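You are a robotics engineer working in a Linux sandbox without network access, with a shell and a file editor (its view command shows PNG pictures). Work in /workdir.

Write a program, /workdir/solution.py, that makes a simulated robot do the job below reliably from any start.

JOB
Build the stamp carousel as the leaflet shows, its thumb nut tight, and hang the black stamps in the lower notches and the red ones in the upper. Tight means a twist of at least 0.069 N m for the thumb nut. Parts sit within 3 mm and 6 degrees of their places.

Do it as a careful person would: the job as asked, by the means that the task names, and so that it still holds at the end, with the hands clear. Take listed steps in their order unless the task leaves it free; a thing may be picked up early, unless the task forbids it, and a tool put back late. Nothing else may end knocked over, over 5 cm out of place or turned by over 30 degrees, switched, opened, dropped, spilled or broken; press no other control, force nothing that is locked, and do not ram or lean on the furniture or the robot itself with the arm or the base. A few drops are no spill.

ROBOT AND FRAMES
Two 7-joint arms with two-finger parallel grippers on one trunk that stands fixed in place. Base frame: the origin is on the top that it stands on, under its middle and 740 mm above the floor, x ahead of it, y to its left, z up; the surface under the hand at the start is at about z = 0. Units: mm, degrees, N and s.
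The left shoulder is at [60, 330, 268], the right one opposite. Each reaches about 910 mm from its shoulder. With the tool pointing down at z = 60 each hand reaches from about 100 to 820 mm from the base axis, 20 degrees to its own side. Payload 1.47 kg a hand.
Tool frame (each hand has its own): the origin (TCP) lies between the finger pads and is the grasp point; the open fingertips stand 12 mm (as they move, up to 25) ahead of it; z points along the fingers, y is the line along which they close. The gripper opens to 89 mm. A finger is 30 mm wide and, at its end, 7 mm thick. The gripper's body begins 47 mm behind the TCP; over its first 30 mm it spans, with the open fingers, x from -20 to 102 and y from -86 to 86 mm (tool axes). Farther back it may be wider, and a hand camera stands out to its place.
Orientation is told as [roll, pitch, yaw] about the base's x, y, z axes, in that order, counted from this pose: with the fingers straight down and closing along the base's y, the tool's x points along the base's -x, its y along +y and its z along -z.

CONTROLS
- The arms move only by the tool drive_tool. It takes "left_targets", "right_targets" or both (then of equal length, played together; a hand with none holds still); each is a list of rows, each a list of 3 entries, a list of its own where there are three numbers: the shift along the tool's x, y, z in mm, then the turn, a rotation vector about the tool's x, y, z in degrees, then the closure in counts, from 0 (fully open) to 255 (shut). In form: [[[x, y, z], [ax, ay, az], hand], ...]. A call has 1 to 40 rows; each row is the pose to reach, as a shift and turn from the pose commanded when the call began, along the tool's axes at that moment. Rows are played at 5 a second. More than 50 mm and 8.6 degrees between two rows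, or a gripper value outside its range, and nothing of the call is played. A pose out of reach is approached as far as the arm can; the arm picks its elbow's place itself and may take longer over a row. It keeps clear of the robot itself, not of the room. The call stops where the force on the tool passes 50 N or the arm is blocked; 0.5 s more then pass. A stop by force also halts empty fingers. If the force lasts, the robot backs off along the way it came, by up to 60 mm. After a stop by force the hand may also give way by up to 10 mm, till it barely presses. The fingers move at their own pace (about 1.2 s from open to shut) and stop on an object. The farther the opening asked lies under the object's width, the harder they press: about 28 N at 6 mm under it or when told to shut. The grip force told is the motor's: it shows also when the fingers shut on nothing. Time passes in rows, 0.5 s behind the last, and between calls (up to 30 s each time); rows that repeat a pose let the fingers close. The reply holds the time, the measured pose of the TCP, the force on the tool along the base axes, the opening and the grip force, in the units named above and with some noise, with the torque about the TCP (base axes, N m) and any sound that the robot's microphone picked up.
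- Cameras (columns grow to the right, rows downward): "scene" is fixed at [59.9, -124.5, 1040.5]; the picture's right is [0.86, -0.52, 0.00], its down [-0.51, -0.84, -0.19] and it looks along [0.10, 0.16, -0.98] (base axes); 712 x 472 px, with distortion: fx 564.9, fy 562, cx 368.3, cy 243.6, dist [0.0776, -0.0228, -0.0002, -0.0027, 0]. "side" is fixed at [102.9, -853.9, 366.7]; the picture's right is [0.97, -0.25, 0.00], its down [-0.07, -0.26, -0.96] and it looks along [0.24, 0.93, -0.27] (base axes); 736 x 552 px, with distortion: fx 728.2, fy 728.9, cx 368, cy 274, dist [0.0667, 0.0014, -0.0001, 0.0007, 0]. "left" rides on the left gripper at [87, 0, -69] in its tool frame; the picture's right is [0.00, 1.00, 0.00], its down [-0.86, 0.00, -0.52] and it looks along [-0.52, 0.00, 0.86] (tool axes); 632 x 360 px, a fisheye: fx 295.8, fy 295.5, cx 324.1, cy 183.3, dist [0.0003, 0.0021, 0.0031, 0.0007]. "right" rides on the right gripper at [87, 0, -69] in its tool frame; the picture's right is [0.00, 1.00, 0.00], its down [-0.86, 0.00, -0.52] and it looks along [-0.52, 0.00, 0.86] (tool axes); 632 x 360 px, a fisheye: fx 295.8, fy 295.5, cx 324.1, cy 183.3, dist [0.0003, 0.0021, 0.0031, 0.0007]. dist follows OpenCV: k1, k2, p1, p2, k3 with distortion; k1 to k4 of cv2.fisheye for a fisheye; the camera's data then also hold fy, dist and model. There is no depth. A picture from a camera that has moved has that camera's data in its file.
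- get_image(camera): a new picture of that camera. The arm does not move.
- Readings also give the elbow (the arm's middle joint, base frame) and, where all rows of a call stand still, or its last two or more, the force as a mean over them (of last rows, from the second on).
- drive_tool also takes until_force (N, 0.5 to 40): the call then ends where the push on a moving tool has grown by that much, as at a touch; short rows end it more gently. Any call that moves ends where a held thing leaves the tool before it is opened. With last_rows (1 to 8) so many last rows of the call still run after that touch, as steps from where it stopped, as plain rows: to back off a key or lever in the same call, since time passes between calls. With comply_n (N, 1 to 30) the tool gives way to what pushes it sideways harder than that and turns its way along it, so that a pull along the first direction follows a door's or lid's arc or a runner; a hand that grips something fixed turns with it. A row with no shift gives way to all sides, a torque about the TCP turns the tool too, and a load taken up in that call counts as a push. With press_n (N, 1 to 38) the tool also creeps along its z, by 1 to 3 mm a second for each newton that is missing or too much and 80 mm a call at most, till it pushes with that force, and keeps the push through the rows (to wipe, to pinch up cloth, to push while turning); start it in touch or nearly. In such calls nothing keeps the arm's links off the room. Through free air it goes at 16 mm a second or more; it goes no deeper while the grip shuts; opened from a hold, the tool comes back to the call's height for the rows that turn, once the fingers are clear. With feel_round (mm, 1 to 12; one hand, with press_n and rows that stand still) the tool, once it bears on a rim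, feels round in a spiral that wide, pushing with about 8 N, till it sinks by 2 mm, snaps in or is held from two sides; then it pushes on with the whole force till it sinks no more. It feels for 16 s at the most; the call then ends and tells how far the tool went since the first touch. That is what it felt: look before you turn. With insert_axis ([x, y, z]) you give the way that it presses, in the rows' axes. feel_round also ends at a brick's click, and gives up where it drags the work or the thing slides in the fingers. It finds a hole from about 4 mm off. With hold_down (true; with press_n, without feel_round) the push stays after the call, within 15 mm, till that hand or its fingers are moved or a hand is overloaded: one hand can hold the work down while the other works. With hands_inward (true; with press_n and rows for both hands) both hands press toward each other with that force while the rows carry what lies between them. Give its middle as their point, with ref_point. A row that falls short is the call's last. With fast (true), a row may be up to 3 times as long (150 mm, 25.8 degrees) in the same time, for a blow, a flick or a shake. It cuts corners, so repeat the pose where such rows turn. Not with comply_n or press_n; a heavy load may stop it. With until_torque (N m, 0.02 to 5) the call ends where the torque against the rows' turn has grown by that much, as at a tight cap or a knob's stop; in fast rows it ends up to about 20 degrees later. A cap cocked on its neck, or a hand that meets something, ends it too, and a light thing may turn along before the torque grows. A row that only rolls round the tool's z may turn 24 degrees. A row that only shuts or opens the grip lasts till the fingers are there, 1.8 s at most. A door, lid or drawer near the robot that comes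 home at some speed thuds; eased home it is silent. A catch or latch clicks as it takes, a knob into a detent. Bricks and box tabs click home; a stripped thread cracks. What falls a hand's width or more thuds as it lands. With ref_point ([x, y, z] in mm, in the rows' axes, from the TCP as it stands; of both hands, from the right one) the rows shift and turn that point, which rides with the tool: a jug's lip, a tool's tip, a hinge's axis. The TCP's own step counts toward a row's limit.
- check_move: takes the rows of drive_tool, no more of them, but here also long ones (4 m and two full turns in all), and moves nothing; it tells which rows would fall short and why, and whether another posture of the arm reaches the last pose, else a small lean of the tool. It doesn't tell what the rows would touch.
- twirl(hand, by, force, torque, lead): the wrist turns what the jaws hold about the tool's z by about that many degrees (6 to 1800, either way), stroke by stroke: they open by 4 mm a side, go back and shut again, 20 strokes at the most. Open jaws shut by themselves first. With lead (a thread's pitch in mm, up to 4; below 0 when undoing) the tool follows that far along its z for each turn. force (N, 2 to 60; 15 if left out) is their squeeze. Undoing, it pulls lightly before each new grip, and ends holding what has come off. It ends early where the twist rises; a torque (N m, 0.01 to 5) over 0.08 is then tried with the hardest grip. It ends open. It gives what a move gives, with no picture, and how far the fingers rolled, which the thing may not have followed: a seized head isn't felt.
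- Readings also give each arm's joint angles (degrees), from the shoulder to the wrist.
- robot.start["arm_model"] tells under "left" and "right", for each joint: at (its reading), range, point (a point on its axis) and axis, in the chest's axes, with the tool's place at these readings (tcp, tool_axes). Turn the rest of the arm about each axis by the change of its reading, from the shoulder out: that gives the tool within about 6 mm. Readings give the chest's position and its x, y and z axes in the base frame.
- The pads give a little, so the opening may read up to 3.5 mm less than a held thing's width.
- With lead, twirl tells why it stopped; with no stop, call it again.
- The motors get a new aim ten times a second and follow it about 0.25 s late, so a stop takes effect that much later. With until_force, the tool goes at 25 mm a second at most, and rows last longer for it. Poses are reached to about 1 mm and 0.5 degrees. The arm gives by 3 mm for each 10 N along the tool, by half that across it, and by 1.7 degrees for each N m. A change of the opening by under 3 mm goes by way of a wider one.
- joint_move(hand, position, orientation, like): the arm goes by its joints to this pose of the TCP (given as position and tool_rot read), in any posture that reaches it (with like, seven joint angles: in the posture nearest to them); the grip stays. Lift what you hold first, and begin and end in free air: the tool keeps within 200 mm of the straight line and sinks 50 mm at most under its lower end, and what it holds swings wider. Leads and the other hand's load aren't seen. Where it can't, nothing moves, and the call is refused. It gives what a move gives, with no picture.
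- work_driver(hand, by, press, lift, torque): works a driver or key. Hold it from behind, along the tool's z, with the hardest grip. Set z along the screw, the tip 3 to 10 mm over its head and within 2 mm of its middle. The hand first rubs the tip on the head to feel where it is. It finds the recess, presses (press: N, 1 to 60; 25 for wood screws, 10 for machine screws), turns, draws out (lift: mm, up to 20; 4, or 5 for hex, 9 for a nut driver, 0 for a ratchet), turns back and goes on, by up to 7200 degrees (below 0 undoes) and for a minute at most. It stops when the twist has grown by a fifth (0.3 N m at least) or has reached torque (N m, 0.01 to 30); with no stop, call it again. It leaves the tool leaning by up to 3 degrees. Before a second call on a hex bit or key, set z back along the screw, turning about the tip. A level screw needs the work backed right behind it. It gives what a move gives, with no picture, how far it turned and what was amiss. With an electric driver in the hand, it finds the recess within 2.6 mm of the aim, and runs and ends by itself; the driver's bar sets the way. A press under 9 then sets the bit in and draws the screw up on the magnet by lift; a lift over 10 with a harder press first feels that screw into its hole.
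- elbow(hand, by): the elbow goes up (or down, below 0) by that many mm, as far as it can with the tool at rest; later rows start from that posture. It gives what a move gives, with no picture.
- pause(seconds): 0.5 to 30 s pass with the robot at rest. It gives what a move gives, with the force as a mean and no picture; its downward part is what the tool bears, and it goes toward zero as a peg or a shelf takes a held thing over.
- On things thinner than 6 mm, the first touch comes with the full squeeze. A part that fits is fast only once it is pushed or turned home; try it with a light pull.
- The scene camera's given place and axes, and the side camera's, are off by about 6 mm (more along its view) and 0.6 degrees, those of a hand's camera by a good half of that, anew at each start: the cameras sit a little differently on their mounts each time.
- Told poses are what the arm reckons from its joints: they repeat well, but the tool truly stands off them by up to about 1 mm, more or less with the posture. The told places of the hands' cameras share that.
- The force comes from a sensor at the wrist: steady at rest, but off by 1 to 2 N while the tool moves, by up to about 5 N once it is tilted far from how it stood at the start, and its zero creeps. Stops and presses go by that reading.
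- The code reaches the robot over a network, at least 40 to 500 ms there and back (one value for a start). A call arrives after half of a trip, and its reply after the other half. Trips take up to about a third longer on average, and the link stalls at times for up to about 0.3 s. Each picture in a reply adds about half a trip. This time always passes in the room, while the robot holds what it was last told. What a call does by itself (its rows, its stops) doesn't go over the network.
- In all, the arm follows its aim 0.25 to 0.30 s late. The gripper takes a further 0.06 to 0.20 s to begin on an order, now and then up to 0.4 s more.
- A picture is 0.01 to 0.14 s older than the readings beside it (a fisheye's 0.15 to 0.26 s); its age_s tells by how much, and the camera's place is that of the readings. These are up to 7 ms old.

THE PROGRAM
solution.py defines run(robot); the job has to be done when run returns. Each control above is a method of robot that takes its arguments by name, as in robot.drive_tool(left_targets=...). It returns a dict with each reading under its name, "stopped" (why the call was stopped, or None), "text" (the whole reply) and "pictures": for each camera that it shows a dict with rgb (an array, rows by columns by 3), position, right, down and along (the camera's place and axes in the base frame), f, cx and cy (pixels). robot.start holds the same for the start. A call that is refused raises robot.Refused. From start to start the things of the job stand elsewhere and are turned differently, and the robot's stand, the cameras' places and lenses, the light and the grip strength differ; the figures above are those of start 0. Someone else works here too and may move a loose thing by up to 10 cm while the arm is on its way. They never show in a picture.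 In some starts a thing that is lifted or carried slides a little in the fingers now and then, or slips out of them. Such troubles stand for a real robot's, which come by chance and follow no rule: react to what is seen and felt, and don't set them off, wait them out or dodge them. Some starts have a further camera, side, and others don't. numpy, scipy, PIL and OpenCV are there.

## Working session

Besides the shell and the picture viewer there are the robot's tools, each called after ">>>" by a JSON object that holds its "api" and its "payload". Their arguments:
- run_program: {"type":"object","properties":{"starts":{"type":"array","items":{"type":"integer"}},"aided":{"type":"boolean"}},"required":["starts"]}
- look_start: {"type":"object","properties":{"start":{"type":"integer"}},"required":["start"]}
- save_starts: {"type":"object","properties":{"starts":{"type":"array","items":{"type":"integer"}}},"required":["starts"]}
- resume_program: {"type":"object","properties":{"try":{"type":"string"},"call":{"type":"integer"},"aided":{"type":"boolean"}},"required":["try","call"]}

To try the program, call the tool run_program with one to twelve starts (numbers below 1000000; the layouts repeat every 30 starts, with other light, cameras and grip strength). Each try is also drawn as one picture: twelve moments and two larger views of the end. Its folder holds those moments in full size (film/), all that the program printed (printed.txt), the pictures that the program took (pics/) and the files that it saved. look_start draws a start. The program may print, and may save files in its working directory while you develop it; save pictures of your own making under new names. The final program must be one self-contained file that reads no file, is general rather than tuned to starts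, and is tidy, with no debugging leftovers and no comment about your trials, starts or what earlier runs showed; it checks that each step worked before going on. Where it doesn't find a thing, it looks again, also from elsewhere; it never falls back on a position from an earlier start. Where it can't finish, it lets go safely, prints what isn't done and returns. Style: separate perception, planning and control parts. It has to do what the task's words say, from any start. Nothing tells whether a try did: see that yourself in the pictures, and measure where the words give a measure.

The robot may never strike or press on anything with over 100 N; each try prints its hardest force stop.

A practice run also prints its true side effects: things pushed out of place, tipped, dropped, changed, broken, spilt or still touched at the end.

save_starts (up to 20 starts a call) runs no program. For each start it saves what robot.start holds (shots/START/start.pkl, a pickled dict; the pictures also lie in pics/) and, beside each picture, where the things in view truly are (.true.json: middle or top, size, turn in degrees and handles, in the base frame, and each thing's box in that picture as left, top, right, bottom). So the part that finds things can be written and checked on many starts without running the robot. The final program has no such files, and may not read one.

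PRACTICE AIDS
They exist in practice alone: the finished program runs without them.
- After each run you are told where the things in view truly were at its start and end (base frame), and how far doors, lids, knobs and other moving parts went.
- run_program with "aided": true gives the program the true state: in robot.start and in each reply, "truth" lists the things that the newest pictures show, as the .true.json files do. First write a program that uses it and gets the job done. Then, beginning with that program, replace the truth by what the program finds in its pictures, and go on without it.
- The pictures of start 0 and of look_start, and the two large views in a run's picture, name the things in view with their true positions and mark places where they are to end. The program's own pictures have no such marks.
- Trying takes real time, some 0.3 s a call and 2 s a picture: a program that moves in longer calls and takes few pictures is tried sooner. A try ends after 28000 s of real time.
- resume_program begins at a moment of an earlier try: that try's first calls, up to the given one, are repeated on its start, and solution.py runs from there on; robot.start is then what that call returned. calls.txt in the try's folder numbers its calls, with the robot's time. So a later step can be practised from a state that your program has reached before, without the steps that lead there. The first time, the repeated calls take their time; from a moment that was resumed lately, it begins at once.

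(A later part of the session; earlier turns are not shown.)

View /workdir/runs/037_start220/film.png

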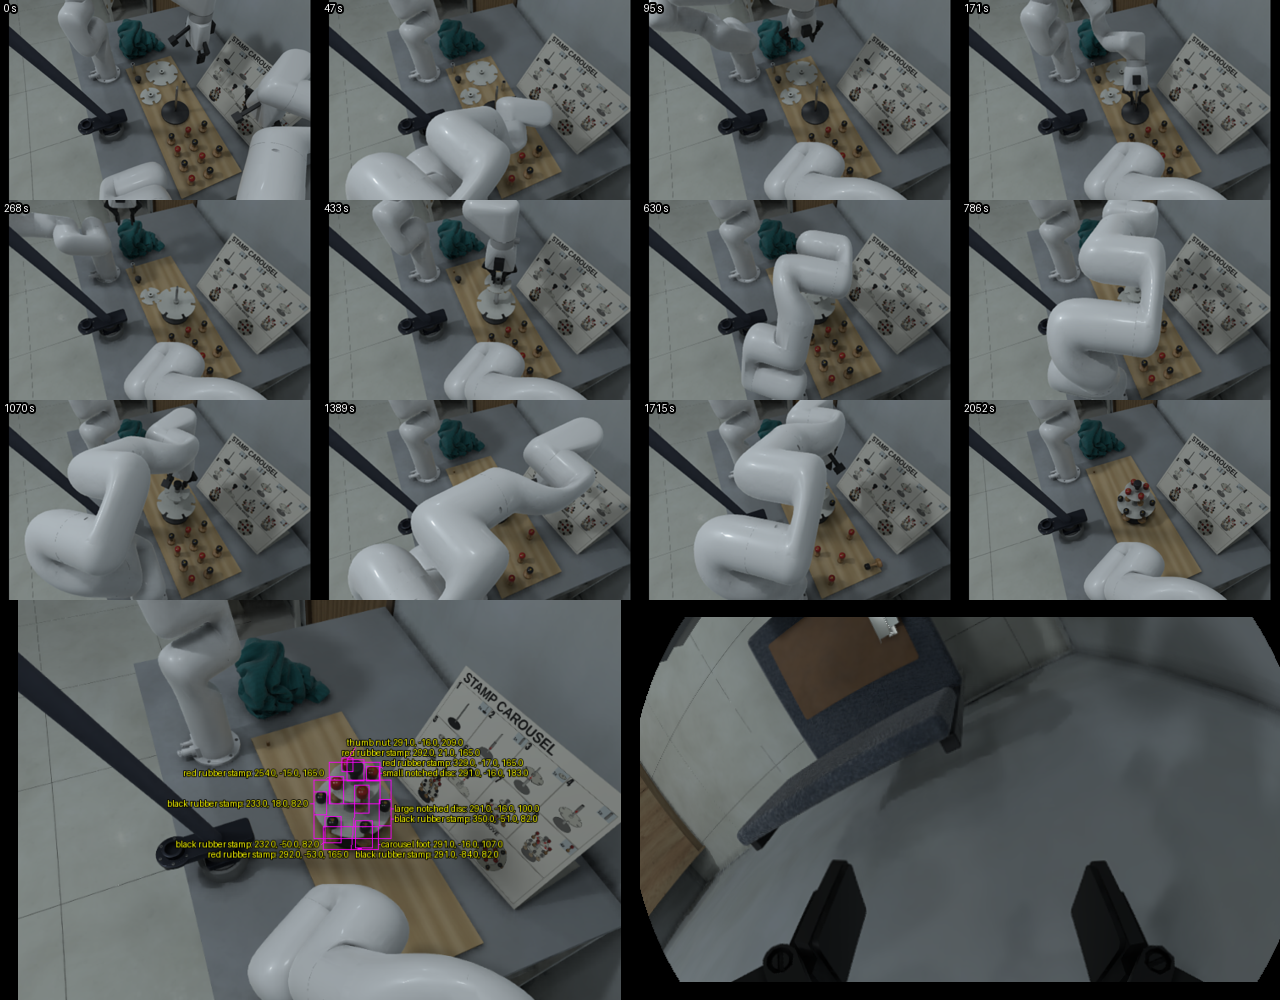

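```bash
cd /workdir && cmp solution.py runs/037_start223/solution.py && echo same && grep -n -i -E "open\(|pickle|truth|trial|debug|todo|fault|import os|run 0|earlier run" solution.py; grep -n "^import\|^from\|^def run" solution.py; cat runs/037_*/printed.txt | sort | uniq -c; grep -l slipped runs/037_*/printed.txt | wc -l
```

```text
same
292:    loose: list = field(default_factory=list)
293:    tower: list = field(default_factory=list)
294:    hung: dict = field(default_factory=dict)
295:    pegs: list = field(default_factory=list)
296:    letdowns: list = field(default_factory=list)   # parts that could not be taken, each with the grasp tried
297:    put_down: list = field(default_factory=list)   # parts as they have been set aside
6:import contextlib
7:import itertools
8:from dataclasses import dataclass, field, replace
10:import cv2
11:import numpy as np
12:from scipy.ndimage import binary_closing, binary_erosion, binary_opening, distance_transform_edt, label
13:from scipy.spatial.transform import Rotation
2045:def run(robot):
      1 Setback: the black stamp is not where it was.
      6 Setback: the black stamp slipped out of the fingers.
      2 Setback: the red stamp slipped out of the fingers.
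      1 Setback: the right hand did not get where it was sent.
      1 Setback: the sleeve slipped out of the fingers.
      2 Setback: the small disc slipped out of the fingers.
      2 Setback: the thumb nut is not where it was.
      3 Setback: the thumb nut slipped out of the fingers.
     12 The carousel is built and all ten stamps hang.
8
```

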